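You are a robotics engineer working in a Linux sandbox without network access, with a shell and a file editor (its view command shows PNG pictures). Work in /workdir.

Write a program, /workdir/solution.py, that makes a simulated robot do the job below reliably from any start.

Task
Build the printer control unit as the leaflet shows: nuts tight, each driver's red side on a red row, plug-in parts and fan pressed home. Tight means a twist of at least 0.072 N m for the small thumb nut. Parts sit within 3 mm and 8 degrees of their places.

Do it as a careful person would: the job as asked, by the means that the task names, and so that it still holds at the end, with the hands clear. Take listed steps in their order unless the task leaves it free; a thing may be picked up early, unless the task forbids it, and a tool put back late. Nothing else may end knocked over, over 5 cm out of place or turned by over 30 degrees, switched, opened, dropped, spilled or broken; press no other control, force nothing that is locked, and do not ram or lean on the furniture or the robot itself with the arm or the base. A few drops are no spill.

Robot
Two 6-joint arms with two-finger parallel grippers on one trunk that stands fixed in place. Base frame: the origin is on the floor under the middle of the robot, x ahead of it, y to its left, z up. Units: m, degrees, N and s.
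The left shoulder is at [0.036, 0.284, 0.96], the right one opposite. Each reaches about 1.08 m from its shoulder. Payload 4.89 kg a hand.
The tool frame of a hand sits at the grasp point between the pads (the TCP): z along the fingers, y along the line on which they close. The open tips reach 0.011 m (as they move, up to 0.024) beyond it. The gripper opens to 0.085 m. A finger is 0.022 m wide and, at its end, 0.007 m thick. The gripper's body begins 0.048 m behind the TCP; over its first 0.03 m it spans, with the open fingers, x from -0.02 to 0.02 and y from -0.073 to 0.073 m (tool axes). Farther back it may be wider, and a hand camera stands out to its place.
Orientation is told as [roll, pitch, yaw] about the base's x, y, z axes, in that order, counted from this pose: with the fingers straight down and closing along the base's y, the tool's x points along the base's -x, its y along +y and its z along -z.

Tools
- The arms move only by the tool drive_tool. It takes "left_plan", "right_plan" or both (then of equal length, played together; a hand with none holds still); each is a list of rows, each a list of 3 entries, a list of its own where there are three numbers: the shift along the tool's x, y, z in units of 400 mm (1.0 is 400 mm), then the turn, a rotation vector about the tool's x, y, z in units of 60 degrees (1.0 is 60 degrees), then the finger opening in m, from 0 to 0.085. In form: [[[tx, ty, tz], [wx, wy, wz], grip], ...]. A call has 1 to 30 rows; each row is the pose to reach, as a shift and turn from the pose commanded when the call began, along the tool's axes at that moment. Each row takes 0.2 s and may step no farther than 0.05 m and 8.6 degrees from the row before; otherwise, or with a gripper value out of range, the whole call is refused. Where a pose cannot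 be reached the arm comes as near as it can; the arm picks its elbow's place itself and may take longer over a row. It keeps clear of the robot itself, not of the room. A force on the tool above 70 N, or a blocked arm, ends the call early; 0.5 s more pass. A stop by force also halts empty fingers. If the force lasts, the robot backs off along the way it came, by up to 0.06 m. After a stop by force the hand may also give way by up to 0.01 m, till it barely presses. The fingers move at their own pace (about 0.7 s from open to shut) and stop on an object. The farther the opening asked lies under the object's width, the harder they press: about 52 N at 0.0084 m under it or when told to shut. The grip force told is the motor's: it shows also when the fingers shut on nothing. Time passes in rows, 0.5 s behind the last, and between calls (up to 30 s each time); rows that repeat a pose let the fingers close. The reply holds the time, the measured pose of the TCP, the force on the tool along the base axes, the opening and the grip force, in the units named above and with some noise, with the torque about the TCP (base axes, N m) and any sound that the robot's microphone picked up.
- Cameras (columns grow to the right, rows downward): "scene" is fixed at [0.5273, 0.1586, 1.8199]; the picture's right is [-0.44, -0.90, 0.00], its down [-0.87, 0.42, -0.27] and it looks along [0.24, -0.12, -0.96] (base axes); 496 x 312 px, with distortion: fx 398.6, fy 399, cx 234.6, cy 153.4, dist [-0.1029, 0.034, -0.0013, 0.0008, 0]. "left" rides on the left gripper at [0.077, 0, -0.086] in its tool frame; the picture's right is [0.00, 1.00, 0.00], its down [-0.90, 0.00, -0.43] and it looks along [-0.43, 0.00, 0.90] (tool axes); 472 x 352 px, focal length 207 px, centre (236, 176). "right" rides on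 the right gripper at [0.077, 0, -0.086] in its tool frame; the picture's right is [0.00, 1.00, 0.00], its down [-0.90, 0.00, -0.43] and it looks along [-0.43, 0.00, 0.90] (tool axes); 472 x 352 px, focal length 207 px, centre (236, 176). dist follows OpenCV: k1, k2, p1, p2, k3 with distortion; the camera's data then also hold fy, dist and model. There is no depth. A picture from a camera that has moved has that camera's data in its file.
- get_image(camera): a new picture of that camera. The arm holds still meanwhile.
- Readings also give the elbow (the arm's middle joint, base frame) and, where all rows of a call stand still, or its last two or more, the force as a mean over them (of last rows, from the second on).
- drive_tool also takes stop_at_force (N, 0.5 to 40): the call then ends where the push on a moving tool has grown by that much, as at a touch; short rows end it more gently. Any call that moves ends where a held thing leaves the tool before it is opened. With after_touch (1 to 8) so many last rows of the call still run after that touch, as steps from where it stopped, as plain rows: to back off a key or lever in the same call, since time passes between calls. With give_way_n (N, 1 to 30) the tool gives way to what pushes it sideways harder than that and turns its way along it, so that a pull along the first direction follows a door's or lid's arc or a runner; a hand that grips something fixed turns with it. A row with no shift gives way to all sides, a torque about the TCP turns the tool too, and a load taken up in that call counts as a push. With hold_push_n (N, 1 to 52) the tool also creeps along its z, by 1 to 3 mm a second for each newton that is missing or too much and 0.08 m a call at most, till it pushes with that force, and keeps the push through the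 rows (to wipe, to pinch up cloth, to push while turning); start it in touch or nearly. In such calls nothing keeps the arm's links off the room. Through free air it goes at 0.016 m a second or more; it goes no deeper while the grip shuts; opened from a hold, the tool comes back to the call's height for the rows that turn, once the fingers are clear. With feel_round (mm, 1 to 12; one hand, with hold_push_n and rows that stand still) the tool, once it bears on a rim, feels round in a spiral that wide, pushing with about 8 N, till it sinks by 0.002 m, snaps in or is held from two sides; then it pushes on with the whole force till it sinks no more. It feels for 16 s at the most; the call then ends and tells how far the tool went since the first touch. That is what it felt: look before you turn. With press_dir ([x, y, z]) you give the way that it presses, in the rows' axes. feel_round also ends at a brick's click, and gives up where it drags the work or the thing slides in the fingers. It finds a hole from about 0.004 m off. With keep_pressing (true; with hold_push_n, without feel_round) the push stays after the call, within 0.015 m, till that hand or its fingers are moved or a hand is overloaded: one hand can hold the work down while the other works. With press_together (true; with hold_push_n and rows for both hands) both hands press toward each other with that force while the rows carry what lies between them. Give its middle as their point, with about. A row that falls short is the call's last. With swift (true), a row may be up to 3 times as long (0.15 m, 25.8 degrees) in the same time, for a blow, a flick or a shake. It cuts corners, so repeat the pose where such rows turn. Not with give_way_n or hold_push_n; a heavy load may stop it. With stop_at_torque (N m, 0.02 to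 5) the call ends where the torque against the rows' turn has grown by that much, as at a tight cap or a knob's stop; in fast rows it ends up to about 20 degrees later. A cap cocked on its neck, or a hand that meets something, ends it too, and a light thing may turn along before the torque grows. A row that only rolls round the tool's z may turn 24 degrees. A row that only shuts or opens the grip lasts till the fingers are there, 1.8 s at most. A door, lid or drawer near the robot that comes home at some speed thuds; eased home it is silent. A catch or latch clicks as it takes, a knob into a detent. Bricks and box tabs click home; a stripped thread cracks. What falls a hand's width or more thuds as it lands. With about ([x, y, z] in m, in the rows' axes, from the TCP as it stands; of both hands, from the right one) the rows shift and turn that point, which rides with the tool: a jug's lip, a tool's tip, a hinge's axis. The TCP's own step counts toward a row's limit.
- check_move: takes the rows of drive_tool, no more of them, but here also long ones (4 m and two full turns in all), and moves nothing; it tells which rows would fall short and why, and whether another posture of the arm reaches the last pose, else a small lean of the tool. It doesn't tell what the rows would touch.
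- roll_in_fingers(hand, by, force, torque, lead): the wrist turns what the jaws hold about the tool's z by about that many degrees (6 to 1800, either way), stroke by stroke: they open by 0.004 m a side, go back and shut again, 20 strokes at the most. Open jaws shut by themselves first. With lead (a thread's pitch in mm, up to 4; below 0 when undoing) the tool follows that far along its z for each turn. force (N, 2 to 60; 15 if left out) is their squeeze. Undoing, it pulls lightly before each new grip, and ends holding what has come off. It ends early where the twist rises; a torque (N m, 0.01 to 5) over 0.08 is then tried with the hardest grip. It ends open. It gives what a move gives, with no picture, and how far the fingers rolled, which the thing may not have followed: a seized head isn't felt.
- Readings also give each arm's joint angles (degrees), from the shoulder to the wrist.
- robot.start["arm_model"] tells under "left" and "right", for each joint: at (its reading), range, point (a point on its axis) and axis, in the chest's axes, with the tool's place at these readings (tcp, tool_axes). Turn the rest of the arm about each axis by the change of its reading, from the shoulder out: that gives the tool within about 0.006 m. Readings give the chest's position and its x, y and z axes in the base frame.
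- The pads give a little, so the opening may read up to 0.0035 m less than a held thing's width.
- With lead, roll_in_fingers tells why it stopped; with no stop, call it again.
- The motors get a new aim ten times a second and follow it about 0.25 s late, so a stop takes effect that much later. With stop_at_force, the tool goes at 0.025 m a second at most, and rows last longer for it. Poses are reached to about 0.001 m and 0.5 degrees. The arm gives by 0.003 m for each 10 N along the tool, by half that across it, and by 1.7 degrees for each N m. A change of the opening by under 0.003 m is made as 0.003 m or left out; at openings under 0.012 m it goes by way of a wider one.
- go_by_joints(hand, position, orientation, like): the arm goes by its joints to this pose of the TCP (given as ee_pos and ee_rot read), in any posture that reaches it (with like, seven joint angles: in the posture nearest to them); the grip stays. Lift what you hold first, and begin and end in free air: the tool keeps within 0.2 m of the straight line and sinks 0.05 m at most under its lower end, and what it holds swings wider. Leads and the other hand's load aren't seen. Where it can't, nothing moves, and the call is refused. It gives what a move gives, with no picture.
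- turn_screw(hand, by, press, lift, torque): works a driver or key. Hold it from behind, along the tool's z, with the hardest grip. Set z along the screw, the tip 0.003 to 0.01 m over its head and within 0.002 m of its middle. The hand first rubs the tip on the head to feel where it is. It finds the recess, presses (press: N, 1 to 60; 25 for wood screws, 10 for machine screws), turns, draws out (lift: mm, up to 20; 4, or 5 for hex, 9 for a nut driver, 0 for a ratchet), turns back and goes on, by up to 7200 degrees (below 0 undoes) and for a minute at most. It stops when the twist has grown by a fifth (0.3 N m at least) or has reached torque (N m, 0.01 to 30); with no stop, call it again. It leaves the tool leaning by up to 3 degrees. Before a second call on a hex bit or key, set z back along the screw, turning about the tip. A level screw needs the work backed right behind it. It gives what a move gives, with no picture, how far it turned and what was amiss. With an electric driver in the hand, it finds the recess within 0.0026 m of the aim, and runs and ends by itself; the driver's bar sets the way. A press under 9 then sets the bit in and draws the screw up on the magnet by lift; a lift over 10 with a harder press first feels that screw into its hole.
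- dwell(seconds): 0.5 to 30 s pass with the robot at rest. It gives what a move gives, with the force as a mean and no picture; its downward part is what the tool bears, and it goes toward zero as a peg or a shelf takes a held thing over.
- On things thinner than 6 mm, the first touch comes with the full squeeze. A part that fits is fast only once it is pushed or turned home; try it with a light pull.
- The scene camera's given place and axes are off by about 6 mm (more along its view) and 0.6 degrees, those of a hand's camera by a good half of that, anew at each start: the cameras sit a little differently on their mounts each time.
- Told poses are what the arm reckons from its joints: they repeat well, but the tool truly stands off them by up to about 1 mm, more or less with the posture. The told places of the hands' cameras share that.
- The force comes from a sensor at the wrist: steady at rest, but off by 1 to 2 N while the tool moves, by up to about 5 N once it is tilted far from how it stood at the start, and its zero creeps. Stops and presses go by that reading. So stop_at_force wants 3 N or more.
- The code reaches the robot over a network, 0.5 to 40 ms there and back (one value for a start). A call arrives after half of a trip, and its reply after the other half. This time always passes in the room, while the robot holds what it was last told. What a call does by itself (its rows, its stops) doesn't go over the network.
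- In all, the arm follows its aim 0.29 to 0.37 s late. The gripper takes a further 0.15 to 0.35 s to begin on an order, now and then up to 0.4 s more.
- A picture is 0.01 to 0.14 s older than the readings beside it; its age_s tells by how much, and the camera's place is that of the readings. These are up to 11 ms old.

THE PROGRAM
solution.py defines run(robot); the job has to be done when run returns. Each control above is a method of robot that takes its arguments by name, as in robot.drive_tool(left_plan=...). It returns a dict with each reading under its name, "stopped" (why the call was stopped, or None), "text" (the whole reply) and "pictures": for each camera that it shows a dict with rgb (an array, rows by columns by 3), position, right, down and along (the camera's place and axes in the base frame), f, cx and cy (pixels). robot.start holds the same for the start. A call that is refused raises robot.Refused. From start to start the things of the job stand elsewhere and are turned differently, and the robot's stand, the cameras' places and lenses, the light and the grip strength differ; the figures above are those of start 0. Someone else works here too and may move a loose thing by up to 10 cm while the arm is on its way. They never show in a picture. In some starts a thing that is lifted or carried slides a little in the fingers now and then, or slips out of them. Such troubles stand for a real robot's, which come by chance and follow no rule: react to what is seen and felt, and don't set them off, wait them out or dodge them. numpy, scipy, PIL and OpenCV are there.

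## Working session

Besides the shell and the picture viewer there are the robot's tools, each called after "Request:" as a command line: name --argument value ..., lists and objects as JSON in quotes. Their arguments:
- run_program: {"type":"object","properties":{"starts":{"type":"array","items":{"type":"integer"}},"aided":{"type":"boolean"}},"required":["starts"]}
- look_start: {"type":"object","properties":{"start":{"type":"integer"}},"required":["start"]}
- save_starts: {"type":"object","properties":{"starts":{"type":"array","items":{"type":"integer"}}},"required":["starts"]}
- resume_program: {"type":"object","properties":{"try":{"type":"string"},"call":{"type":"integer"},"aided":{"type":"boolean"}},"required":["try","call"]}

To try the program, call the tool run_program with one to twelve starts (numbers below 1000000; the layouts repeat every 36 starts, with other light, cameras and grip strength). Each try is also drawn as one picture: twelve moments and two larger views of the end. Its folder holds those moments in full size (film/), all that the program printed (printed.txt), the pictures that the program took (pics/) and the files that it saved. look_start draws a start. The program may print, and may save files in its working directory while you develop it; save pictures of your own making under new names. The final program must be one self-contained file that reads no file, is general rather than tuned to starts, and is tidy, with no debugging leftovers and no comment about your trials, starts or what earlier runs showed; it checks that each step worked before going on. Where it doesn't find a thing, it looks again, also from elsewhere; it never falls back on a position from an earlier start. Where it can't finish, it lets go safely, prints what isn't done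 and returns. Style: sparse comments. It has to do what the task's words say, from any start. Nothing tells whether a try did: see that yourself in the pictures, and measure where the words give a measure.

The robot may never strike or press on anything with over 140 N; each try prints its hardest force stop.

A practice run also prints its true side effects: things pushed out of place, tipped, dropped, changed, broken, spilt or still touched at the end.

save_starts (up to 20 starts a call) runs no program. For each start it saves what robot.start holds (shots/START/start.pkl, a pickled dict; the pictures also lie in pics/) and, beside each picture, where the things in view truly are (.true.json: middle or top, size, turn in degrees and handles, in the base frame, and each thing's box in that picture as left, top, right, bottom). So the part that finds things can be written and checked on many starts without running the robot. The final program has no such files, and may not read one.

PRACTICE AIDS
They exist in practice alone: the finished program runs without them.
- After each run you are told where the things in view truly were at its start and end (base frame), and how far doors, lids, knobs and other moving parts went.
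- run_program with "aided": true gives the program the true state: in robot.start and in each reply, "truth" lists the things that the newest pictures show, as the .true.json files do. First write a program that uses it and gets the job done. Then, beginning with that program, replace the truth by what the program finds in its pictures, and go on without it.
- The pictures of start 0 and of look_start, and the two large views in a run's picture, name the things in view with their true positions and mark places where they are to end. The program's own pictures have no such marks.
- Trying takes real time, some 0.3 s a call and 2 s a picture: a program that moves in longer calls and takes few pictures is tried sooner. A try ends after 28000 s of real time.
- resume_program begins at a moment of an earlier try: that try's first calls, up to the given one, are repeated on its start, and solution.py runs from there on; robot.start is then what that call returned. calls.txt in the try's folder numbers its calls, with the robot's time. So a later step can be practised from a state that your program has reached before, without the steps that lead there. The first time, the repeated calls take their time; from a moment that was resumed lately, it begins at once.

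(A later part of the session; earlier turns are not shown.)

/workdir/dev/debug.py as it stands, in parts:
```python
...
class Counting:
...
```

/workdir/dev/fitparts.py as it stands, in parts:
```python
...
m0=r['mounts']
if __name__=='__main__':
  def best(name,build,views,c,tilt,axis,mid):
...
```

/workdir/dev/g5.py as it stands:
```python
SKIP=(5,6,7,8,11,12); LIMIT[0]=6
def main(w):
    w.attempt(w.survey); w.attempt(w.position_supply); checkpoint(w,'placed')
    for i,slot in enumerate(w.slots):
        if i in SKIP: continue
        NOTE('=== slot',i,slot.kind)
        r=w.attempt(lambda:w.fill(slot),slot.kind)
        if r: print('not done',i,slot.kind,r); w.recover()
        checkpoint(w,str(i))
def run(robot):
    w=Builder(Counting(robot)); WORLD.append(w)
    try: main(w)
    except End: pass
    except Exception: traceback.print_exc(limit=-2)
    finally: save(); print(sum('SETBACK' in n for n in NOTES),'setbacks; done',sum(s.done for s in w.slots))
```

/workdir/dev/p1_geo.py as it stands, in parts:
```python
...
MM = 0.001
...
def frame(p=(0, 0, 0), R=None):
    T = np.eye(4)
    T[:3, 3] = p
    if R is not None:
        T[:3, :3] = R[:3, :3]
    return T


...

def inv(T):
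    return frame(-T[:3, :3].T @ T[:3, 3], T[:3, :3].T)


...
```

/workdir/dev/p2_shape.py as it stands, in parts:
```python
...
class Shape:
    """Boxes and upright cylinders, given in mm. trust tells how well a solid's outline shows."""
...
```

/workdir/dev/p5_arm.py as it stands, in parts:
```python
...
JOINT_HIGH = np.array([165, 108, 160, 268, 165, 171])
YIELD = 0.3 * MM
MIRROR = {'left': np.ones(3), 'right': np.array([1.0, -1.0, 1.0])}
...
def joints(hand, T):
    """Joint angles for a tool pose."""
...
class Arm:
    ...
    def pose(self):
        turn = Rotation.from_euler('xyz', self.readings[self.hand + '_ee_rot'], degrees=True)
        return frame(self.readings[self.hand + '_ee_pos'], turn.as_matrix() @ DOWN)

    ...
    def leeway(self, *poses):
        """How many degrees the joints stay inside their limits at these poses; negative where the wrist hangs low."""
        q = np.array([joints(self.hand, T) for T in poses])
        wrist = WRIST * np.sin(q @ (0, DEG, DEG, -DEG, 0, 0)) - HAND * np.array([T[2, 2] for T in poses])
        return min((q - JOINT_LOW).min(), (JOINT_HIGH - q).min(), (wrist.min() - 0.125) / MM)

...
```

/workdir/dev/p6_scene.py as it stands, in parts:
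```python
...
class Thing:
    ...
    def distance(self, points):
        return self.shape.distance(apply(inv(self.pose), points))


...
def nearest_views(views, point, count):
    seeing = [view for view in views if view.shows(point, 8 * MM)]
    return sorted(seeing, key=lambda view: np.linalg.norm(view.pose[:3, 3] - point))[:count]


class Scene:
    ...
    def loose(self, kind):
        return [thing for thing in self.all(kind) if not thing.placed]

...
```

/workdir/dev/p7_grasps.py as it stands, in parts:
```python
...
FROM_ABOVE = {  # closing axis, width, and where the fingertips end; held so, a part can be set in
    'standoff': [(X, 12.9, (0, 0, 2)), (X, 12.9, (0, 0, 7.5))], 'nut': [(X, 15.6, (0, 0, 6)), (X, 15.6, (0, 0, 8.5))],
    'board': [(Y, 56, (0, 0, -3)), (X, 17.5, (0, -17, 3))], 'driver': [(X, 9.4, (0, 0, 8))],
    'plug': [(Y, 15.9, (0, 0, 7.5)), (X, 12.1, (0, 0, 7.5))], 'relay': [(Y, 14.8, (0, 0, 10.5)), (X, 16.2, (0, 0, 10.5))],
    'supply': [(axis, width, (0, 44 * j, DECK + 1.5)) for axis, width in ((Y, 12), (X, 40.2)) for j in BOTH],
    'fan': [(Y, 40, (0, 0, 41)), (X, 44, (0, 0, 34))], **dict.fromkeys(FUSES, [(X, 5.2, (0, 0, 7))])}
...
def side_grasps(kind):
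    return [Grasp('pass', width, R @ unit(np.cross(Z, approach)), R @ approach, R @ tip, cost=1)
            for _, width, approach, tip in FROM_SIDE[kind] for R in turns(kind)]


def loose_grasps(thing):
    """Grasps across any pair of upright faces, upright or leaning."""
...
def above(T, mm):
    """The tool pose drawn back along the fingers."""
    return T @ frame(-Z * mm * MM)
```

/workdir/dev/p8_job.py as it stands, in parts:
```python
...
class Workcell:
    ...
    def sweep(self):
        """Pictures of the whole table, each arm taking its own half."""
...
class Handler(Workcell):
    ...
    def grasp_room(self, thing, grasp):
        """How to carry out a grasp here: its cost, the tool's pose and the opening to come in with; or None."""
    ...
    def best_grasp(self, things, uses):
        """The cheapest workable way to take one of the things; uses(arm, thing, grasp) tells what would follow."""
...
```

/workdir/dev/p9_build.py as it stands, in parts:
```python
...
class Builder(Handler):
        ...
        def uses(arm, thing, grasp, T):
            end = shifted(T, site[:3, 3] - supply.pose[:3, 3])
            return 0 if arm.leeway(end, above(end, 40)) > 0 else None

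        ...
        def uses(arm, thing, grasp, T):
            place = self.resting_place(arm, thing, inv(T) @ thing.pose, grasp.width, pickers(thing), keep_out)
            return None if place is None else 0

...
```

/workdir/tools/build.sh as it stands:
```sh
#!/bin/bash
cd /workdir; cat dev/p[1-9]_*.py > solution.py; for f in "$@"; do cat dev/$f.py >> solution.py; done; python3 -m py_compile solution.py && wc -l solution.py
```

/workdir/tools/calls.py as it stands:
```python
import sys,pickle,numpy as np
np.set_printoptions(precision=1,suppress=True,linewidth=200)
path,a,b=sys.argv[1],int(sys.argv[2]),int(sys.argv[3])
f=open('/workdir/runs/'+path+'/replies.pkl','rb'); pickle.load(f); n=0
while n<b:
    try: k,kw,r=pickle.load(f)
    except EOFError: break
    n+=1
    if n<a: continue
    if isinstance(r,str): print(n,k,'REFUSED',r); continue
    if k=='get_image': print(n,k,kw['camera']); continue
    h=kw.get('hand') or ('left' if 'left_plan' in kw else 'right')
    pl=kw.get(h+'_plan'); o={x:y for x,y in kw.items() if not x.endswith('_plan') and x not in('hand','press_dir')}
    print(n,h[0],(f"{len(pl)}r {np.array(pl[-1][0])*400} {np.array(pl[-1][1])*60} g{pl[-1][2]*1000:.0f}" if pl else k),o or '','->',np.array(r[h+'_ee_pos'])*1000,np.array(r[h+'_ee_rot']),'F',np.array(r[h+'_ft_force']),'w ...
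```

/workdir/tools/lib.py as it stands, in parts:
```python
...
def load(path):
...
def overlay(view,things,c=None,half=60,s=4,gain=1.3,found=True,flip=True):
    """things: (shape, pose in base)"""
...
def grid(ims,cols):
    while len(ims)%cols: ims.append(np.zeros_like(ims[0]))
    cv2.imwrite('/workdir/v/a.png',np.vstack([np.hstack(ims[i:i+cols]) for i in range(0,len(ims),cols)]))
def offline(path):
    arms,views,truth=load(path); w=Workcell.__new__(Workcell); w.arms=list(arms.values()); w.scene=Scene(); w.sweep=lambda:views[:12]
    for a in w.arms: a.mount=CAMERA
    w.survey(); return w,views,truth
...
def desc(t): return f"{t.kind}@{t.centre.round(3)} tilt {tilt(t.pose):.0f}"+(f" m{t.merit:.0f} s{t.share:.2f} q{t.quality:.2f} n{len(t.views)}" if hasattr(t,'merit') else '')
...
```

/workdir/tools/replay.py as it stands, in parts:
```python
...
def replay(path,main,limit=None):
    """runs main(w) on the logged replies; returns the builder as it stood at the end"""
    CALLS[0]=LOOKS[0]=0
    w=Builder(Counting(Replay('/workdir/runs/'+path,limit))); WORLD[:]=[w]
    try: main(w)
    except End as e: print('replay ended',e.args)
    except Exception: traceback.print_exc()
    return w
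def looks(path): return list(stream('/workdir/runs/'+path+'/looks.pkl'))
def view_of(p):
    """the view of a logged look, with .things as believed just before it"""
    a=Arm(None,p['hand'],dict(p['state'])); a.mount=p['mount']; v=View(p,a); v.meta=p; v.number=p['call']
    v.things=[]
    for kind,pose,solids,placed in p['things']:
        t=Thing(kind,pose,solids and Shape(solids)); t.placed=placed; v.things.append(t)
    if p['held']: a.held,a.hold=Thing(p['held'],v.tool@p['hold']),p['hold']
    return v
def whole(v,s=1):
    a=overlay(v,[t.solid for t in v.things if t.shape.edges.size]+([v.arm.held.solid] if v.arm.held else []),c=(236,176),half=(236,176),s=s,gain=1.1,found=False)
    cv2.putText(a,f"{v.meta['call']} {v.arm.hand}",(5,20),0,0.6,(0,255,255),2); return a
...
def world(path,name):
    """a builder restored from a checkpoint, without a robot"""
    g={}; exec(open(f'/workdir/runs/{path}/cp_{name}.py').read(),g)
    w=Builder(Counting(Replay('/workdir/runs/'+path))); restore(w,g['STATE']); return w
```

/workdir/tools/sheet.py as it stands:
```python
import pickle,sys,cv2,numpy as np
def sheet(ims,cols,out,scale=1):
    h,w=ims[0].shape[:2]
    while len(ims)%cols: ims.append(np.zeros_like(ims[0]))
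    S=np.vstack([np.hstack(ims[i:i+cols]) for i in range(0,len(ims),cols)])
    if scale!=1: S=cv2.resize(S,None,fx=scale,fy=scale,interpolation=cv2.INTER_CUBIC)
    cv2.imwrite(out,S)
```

View /workdir/v/a.png

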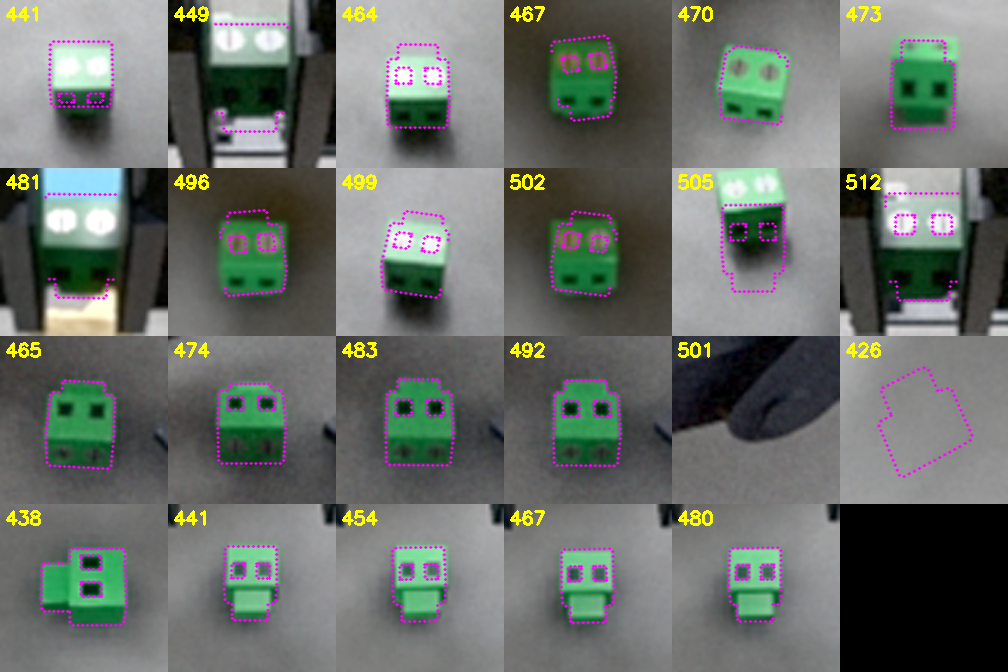

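```bash
cd /workdir && python3 tools/calls.py 017_start11 475 478; python3 tools/calls.py 017_start3 442 451;  python3 tools/calls.py 017_start3 478 484; cat > /tmp/v2.py <<'E'
exec(open('/workdir/tools/replay.py').read())
ims=[]
for path,calls in (('017_start11',(465,474)),('017_start3',(441,480))):
  L=looks(path)
  for c in calls:
    p=min(L,key=lambda p:abs(p['call']-c)); ims.append(whole(view_of(p)))
grid(ims,2)
E
python3 /tmp/v2.py
```

```text
475 l 7r [-5.2 -0.2 18.7] [ 0.4 11.8  0.3] g30  -> [970.9 368.4 774.6] [ -0.7 -12.4 -38.3] F [1.7 0.6 0. ] w30.0 t 904.2  
476 l 1r [0. 0. 0.] [0. 0. 0.] g30  -> [970.9 368.5 774.6] [ -0.7 -12.4 -38.3] F [1.6 0.9 0.3] w30.0 t 905.1  
477 l 7r [ 0.3 -0.  21. ] [-0.2  0.4 -0.1] g30 {'stop_at_force': 4} -> [973.8 365.9 759.2] [ -0.3 -12.1 -38.4] F [ 0.4  0.8 -0.3] w30.0 t 907.0 stopped in row 7 (left ha 
478 l 1r [-0.   0.  -1.5] [0. 0. 0.] g30  -> [973.7 366.  760. ] [ -0.3 -12.1 -38.4] F [ 0.2  1.2 -0.6] w30.0 t 907.9  
442 l 14r [-9.8 -0.  51.4] [-0.3 -0.4  1.1] g30  -> [879.  410.7 773.3] [  0.2   0.4 146.5] F [-0.1 -0.5  0.5] w29.5 t 803.7  
443 l 1r [0. 0. 0.] [0. 0. 0.] g30  -> [879.  410.8 773.3] [  0.2   0.4 146.5] F [ 0.1 -0.6  0.4] w29.5 t 804.5  
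444 l 7r [ 0.3 -0.9 21.1] [ 0.2 -0.4  0. ] g30 {'stop_at_force': 4} -> [880.1 411.3 753.6] [  0.1  -0.1 146.5] F [-0.1 -0.3  0.8] w29.5 t 806.6 stopped in row 7 (left ha 
445 l 1r [-0.  -0.  -1.5] [0. 0. 0.] g30  -> [880.1 411.2 754.6] [  0.1  -0.1 146.5] F [ 0.1 -0.6  0.6] w29.5 t 807.5  
446 l 1r [0. 0. 0.] [0. 0. 0.] g0  -> [880.1 411.2 754.6] [  0.1  -0.1 146.5] F [ 0.4 -0.6  0.5] w16.0 t 808.7  
447 l 5r [ -0.   0. -27.] [0. 0. 0.] g0 {'stop_at_force': 6} -> [880.1 411.3 782.4] [  0.1  -0.1 146.5] F [ 0.1 -0.2 -0.5] w16.0 t 810.5  
448 l 6r [-0.3  0.2 12.3] [0.1 1.1 0. ] g0  -> [879.8 411.6 770. ] [ -0.2   1.  146.5] F [ 0.2 -0.8  0.4] w16.0 t 812.4  
449 l 7r [-0.3  0.1 20. ] [0. 0. 0.] g0 {'stop_at_force': 4} -> [879.8 411.2 754.9] [ -0.2   1.  146.5] F [-0.2 -0.3  1.6] w16.0 t 814.3 stopped in row 7 (left ha 
450 l 1r [ 0.  -0.  -0.6] [0. 0. 0.] g0  -> [879.8 411.2 754.9] [ -0.2   1.  146.5] F [ 0.2 -0.3  1.1] w16.0 t 815.2  
451 l 1r [0. 0. 0.] [0. 0. 0.] g26  -> [879.8 411.2 754.9] [ -0.2   1.  146.5] F [0.1 0.  0.9] w25.6 t 816.4  
478 l 4r [  0.  -0. -25.] [0. 0. 0.] g26  -> [879.9 410.7 780.5] [ -0.1   0.4 148. ] F [ 0.4 -0.1 -0.4] w25.6 t 861.0  
479 l 14r [  9.7  -0.4 -44.2] [-0.1 -0.3  0. ] g30  -> [888.3 406.4 825.1] [  0.2   0.  148. ] F [-0.1 -0.1  0.2] w29.5 t 864.5  
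480 get_image left
481 l 13r [ 0.2  1.1 51.9] [1.6 0.8 0.9] g30  -> [887.6 405.3 772.5] [ -1.4   0.9 147. ] F [0.2 0.3 0.2] w29.5 t 868.0  
482 l 1r [0. 0. 0.] [0. 0. 0.] g30  -> [887.6 405.3 772.9] [ -1.4   0.9 147. ] F [0.5 0.3 0.4] w29.5 t 868.9  
483 l 6r [ 0.1 -0.  17.7] [-0.  -0.1 -0.1] g30 {'stop_at_force': 4} -> [888.1 405.8 755. ] [ -1.4   0.9 147. ] F [ 0.4 -0.3  0.5] w29.5 t 870.7  
484 l 1r [0. 0. 0.] [0. 0. 0.] g0  -> [888.1 405.8 755.1] [ -1.4   0.9 147. ] F [0.4 0.2 0.3] w0.0 t 872.4  
```

View /workdir/v/a.png

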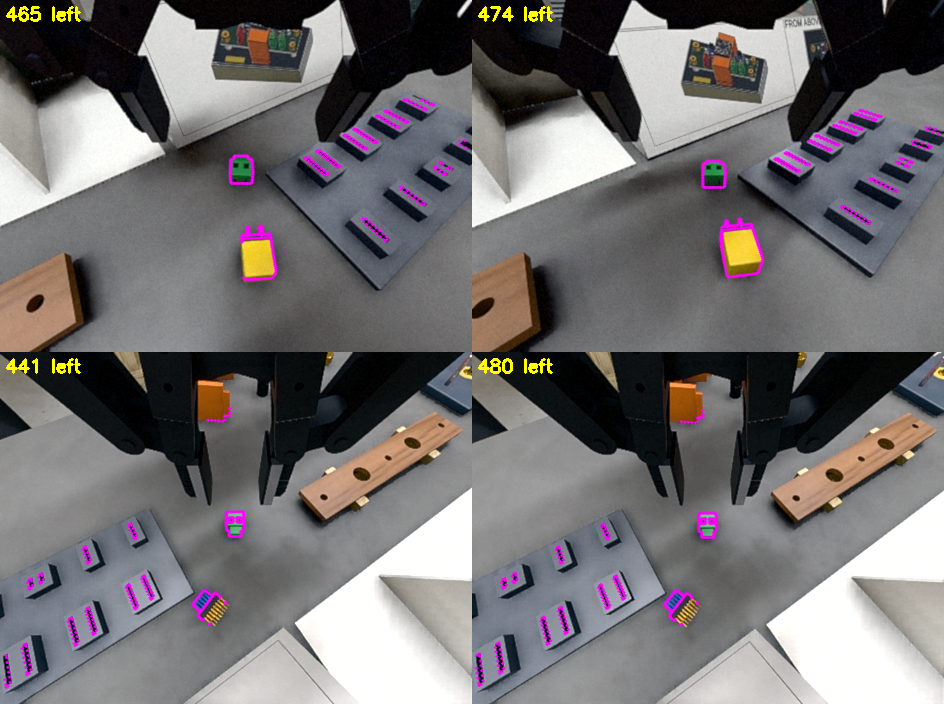

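```bash
cd /workdir && cat > /tmp/v2.py <<'E'
exec(open('/workdir/tools/replay.py').read())
for path,call,nxt in (('017_start3',441,454),('017_start11',474,483)):
  w=world(path,'15'); L=looks(path); p=[p for p in L if p['call']==nxt][0]; v=view_of(p)
  w.scene.things=v.things; w.arms[0].readings.update(p['state']); print('back',w.scene.back,w.scene.table)
  t=w.scene.loose('plug')[0]; slot=w.slots[16]; arm=w.arms[0]
  for g in side_grasps('plug')+loose_grasps(t):
    T=t.pose@g.tool
    if T[2,2]<-0.6 and (g.use=='pass' or g.cost<3.5):
        way=w.grasp_room(t,g); print(g.use,g.width,round(g.cost,1),'leeway %.1f'%arm.leeway(T,above(T,45)),joints('left',T).round(0),way and (round(way[0],1),way[2]))
  print([desc(o) for o in w.scene.things if o.distance(t.centre)<0.06])
E
python3 /tmp/v2.py
```

```text
back 0.9780000000000004 0.7300789973054619
pass 15.9 1.0 leeway 32.8 [ -8.  60.  57. 117.  90. 138.] (0.2, 30)
move 15.9 3.0 leeway 45.4 [ -9.  59.  59. 118.  90. -42.] (0.0, 30)
move 15.9 3.4 leeway 53.4 [-11.  55.  71. 134.  82. -44.] (0.0, 30)
move 15.9 3.4 leeway 26.6 [ -6.  65.  44. 100.  98. -39.] None
move 15.9 3.0 leeway 33.2 [ -9.  59.  59. 118.  90. 138.] (0.0, 30)
move 15.9 3.4 leeway 26.6 [ -6.  65.  44. 100.  98. 141.] None
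move 15.9 3.4 leeway 35.3 [-11.  55.  71. 134.  82. 136.] (0.0, 30)
move 21.0 3.0 leeway 45.3 [ -9.  59.  59. 118.  90.  48.] (0.0, 35)
move 21.0 3.4 leeway 51.5 [ -6.  56.  67. 131.  99.  50.] (0.0, 35)
move 21.0 3.4 leeway 33.3 [-11.  63.  50. 104.  82.  44.] (0.0, 35)
move 21.0 3.0 leeway 38.7 [  -9.   59.   59.  118.   90. -132.] (0.0, 35)
move 21.0 3.4 leeway 33.3 [ -11.   63.   50.  104.   82. -136.] (0.0, 35)
move 21.0 3.4 leeway 41.0 [  -6.   56.   67.  131.   99. -130.] (0.0, 35)
['plug@[0.88  0.411 0.736] tilt 90']
back 1.0320000000000005 0.729421108577447
pass 15.9 1.0 leeway -13.0 [ -4.  87.   0.  86.  90. 137.] None
move 15.9 3.0 leeway -1.5 [ -5.  80.  16.  95.  90. -43.] None
move 15.9 3.4 leeway 27.5 [ -7.  69.  40. 118.  81. -45.] (0.0, 30)
move 15.9 3.4 leeway -13.0 [ -3.  87.   0.  77.  97. -41.] None
move 15.9 3.0 leeway -1.5 [ -5.  80.  16.  95.  90. 137.] None
move 15.9 3.4 leeway -13.0 [ -3.  87.   0.  77.  97. 139.] None
move 15.9 3.4 leeway 27.5 [ -7.  69.  40. 118.  81. 135.] None
move 21.0 3.0 leeway -11.6 [-5. 82. 12. 92. 91. 47.] None
move 21.0 3.4 leeway 19.9 [ -2.  73.  33. 112. 100.  49.] None
move 21.0 3.4 leeway -13.0 [-7. 87.  0. 77. 82. 44.] None
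move 21.0 3.0 leeway -11.6 [  -5.   82.   12.   92.   91. -133.] None
move 21.0 3.4 leeway -13.0 [  -7.   87.    0.   77.   82. -136.] None
move 21.0 3.4 leeway 19.9 [  -2.   73.   33.  112.  100. -131.] None
['caddy@[0.916 0.25  0.737] tilt 0', 'relay@[0.92  0.392 0.737] tilt 90', 'plug@[0.975 0.365 0.736] tilt 89', 'standoff@[0.942 0.333 0.751] tilt 90']
```

```bash
cd /workdir && cat > /tmp/v2.py <<'E'
exec(open('/workdir/tools/replay.py').read())
exec(open('/workdir/dev/g5.py').read())
ob=Handler.best_grasp
def bg(self,things,uses):
    def u(arm,thing,grasp,T):
        r=uses(arm,thing,grasp,T)
        if CALLS[0]>423: print('   uses',arm.hand,grasp.use,r)
        return r
    r=ob(self,things,u)
    if CALLS[0]>423:
        t=things[0]; print(CALLS[0],[(t.failures,round(t.quality,2)) for t in things],r and r[2].use,t.pose[:3,:3].round(2).tolist())
        for g in side_grasps('plug'):
            T=t.pose@g.tool
            if T[2,2]<-0.6: print('     ',self.arms[0].leeway(T,above(T,45)),self.grasp_room(t,g) is not None)
    return r
Handler.best_grasp=bg
replay('017_start3',main,460)
E
python3 /tmp/v2.py
```

```text
   uses left move 0
426 [(0, 0.66)] move [[-0.02, 0.47, -0.88], [-0.01, -0.88, -0.47], [-1.0, 0.0, 0.02]]
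      14.979533003235844 False
   uses left pass 0
   uses left move 0
436 [(0, 0.66)] move [[-0.0, -0.53, -0.85], [-0.0, -0.85, 0.53], [-1.0, 0.0, 0.0]]
      31.58421983407115 True
   uses left pass 0
438 [(0, 0.79)] pass [[-0.01, 0.53, -0.85], [-0.0, 0.85, 0.53], [1.0, 0.01, -0.01]]
      31.566473394205616 True
   uses left move 0
441 [(0, 0.71)] move [[0.01, 0.55, -0.83], [-0.01, 0.83, 0.55], [1.0, 0.0, 0.02]]
      32.65073867294615 False
   uses left pass 0
452 [(0, 0.71)] pass [[-0.0, 0.55, -0.83], [-0.0, 0.83, 0.55], [1.0, 0.0, -0.0]]
      32.7844685919998 True
   uses left move 0
454 [(0, 0.81)] move [[0.02, 0.54, -0.84], [0.02, 0.84, 0.54], [1.0, -0.02, 0.0]]
      32.16808191224018 False
replay ended (460, 'drive_tool')
```

```bash
cd /workdir && python3 - <<'E'
def sub(p,a,b):
    s=open(p).read(); assert s.count(a)==1,(p,a,s.count(a)); open(p,'w').write(s.replace(a,b))
sub('dev/p1_geo.py',"""def inv(T):
    return frame(-T[:3, :3].T @ T[:3, 3], T[:3, :3].T)
""","""inv = np.linalg.inv
""".replace("inv = np.linalg.inv\n","def inv(T):\n    return np.linalg.inv(T)\n"))
sub('dev/p5_arm.py',"YIELD = 0.3 * MM","YIELD = 0.56 * MM")
E
cat > tools/sub.py <<'E'
def sub(p,a,b):
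    import glob; p=glob.glob('/workdir/dev/'+p+'*.py')[0]
    s=open(p).read(); assert s.count(a)==1,(p,a,s.count(a)); open(p,'w').write(s.replace(a,b))
def between(p,a,b,new):
    """replaces from the start of a up to the start of b"""
    import glob; p=glob.glob('/workdir/dev/'+p+'*.py')[0]
    s=open(p).read(); assert s.count(a)==1,(p,a,s.count(a)); i=s.index(a); j=s.index(b,i+1) if b else len(s); open(p,'w').write(s[:i]+new+s[j:])
E
cat /tmp/t13.py; ls runs/008_start0 shots | head -60 | tr '\n' ' '
```

```text
exec(open('/workdir/tools/lib.py').read())
for s in map(int,sys.argv[1:]):
    w,views,truth=offline(f'/workdir/runs/008_start{s}/log.pkl'); w.__class__=Builder; w.slots=leaflet(); w.random=np.random.default_rng(0); t0=time.time()
    site=w.choose_site(); t1=time.time()
    if site is None: print(s,'NO SITE'); continue
    out=[]
    for t in w.scene.things:
        if t.kind in FROM_ABOVE:
            pl=w.best_grasp([t],lambda *a:0)
            if not pl: out.append(f'NONE {t.kind}{t.centre[:2].round(2)}')
            elif pl[2].use=='move': out.append(f'move {t.kind}{t.centre[:2].round(2)}')
    print(s,w.scene.one('supply').pose[:2,3].round(3),'->',site[:2,3].round(3),[t.kind for t in w.in_the_way(site)],'both',sum(len(w.pickers(x,site))==2 for x in w.slots),out,'%.1f %.1f'%(t1-t0,time.time()-t1))
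runs/008_start0: calls.txt film film.png log.pkl pics printed.txt solution.py  shots: 0 1 10 11 12 13 14 15 16 17 18 19 2 20 21 22 23 24 25 26 27 28 29 3 30 31 32 33 34 35 4 5 6 7 8 9 
```

```bash
cd /workdir && cat > /tmp/t20.py <<'E'
exec(open('/workdir/tools/lib.py').read())
import os
def cached(s):
    f=f'/tmp/scene{s}.pkl'
    if not os.path.exists(f):
        w,views,truth=offline(f'/workdir/runs/008_start{s}/log.pkl'); sc=w.scene
        pickle.dump(dict(scene={k:v for k,v in vars(sc).items() if k!='things'},mounts=[a.mount for a in w.arms],rd=w.arms[0].readings,
           things=[(t.kind,t.pose,t.shape.solids if t.kind=='other' else None,t.placed,t.quality) for t in sc.things]),open(f,'wb'))
    d=pickle.load(open(f,'rb')); w=Builder(type('R',(),dict(start=d['rd']))); vars(w.scene).update(d['scene'])
    for a,m in zip(w.arms,d['mounts']): a.mount=m
    for kind,pose,solids,placed,q in d['things']:
        t=Thing(kind,pose,solids and Shape(solids)); t.placed,t.quality=placed,q; w.scene.things.append(t)
    return w
if __name__=='__main__' and len(sys.argv)>1:
  ims=[]
  for s in map(int,sys.argv[1:]):
    w=cached(s); arms,views,truth=load(f'/workdir/runs/008_start{s}/log.pkl')
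    for v in views: v.arm.mount=w.arms[v.arm.hand=='right'].mount
    for t in w.scene.things:
        if t.kind in FROM_ABOVE and not w.best_grasp([t],lambda *a:0):
            print(s,desc(t),'back %.3f'%w.scene.back,[(o.kind,round(o.distance(t.centre)/MM)) for o in w.scene.things if o is not t and o.distance(t.centre)<0.04])
            for v in nearest_views(views[:12],t.centre,2):
                a=overlay(v,[t.solid]+[o.solid for o in w.scene.things if o is not t and o.distance(t.centre)<0.04 and o.shape.edges.size],half=40,s=3,found=False); cv2.putText(a,str(s),(5,20),0,0.6,(0,255,255),2); ims.append(a)
  grid(ims,4)
E
python3 /tmp/t20.py 0 1 4 5 10
```

```text
0 red fuse@[0.858 0.165 0.738] tilt 87 back 0.976 [('caddy', 2)]
1 red fuse@[0.96  0.31  0.732] tilt 88 back 0.974 []
4 relay@[0.904 0.108 0.743] tilt 90 back 0.984 [('caddy', 7)]
5 red fuse@[0.873 0.135 0.731] tilt 87 back 1.080 [('standoff', 23)]
10 blue fuse@[0.936 0.436 0.737] tilt 82 back 0.980 [('caddy', 6)]
```

View /workdir/v/a.png

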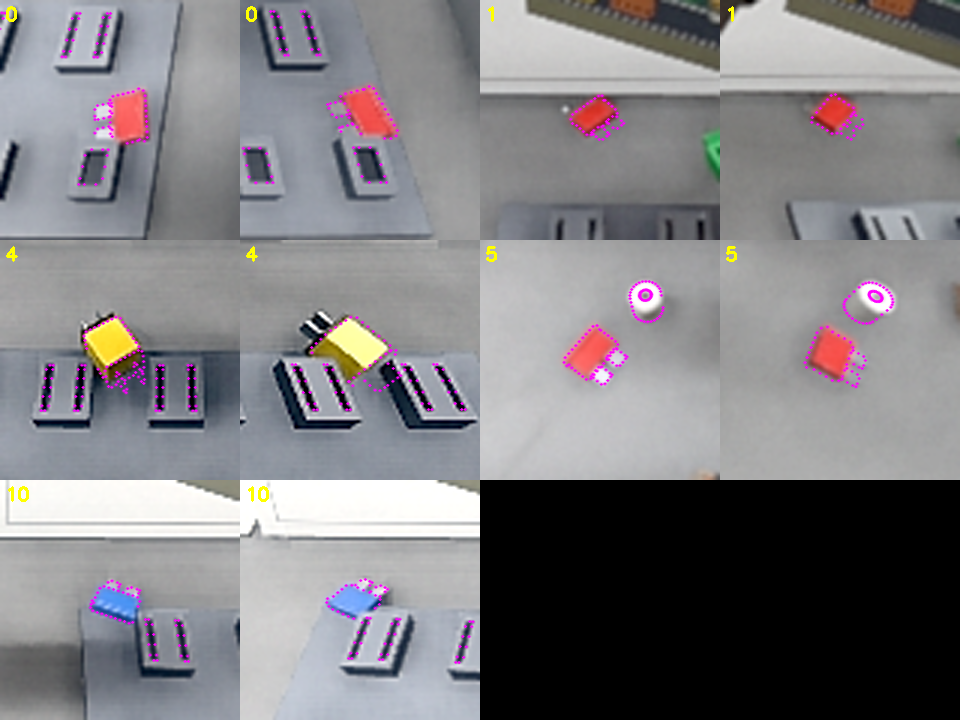

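```bash
cd /workdir && cat > dev/g6.py <<'E'
def run(robot):
    w=Builder(Counting(robot)); w.sweep()
E
tools/build.sh debug g6
```

```text
1988 solution.py
```

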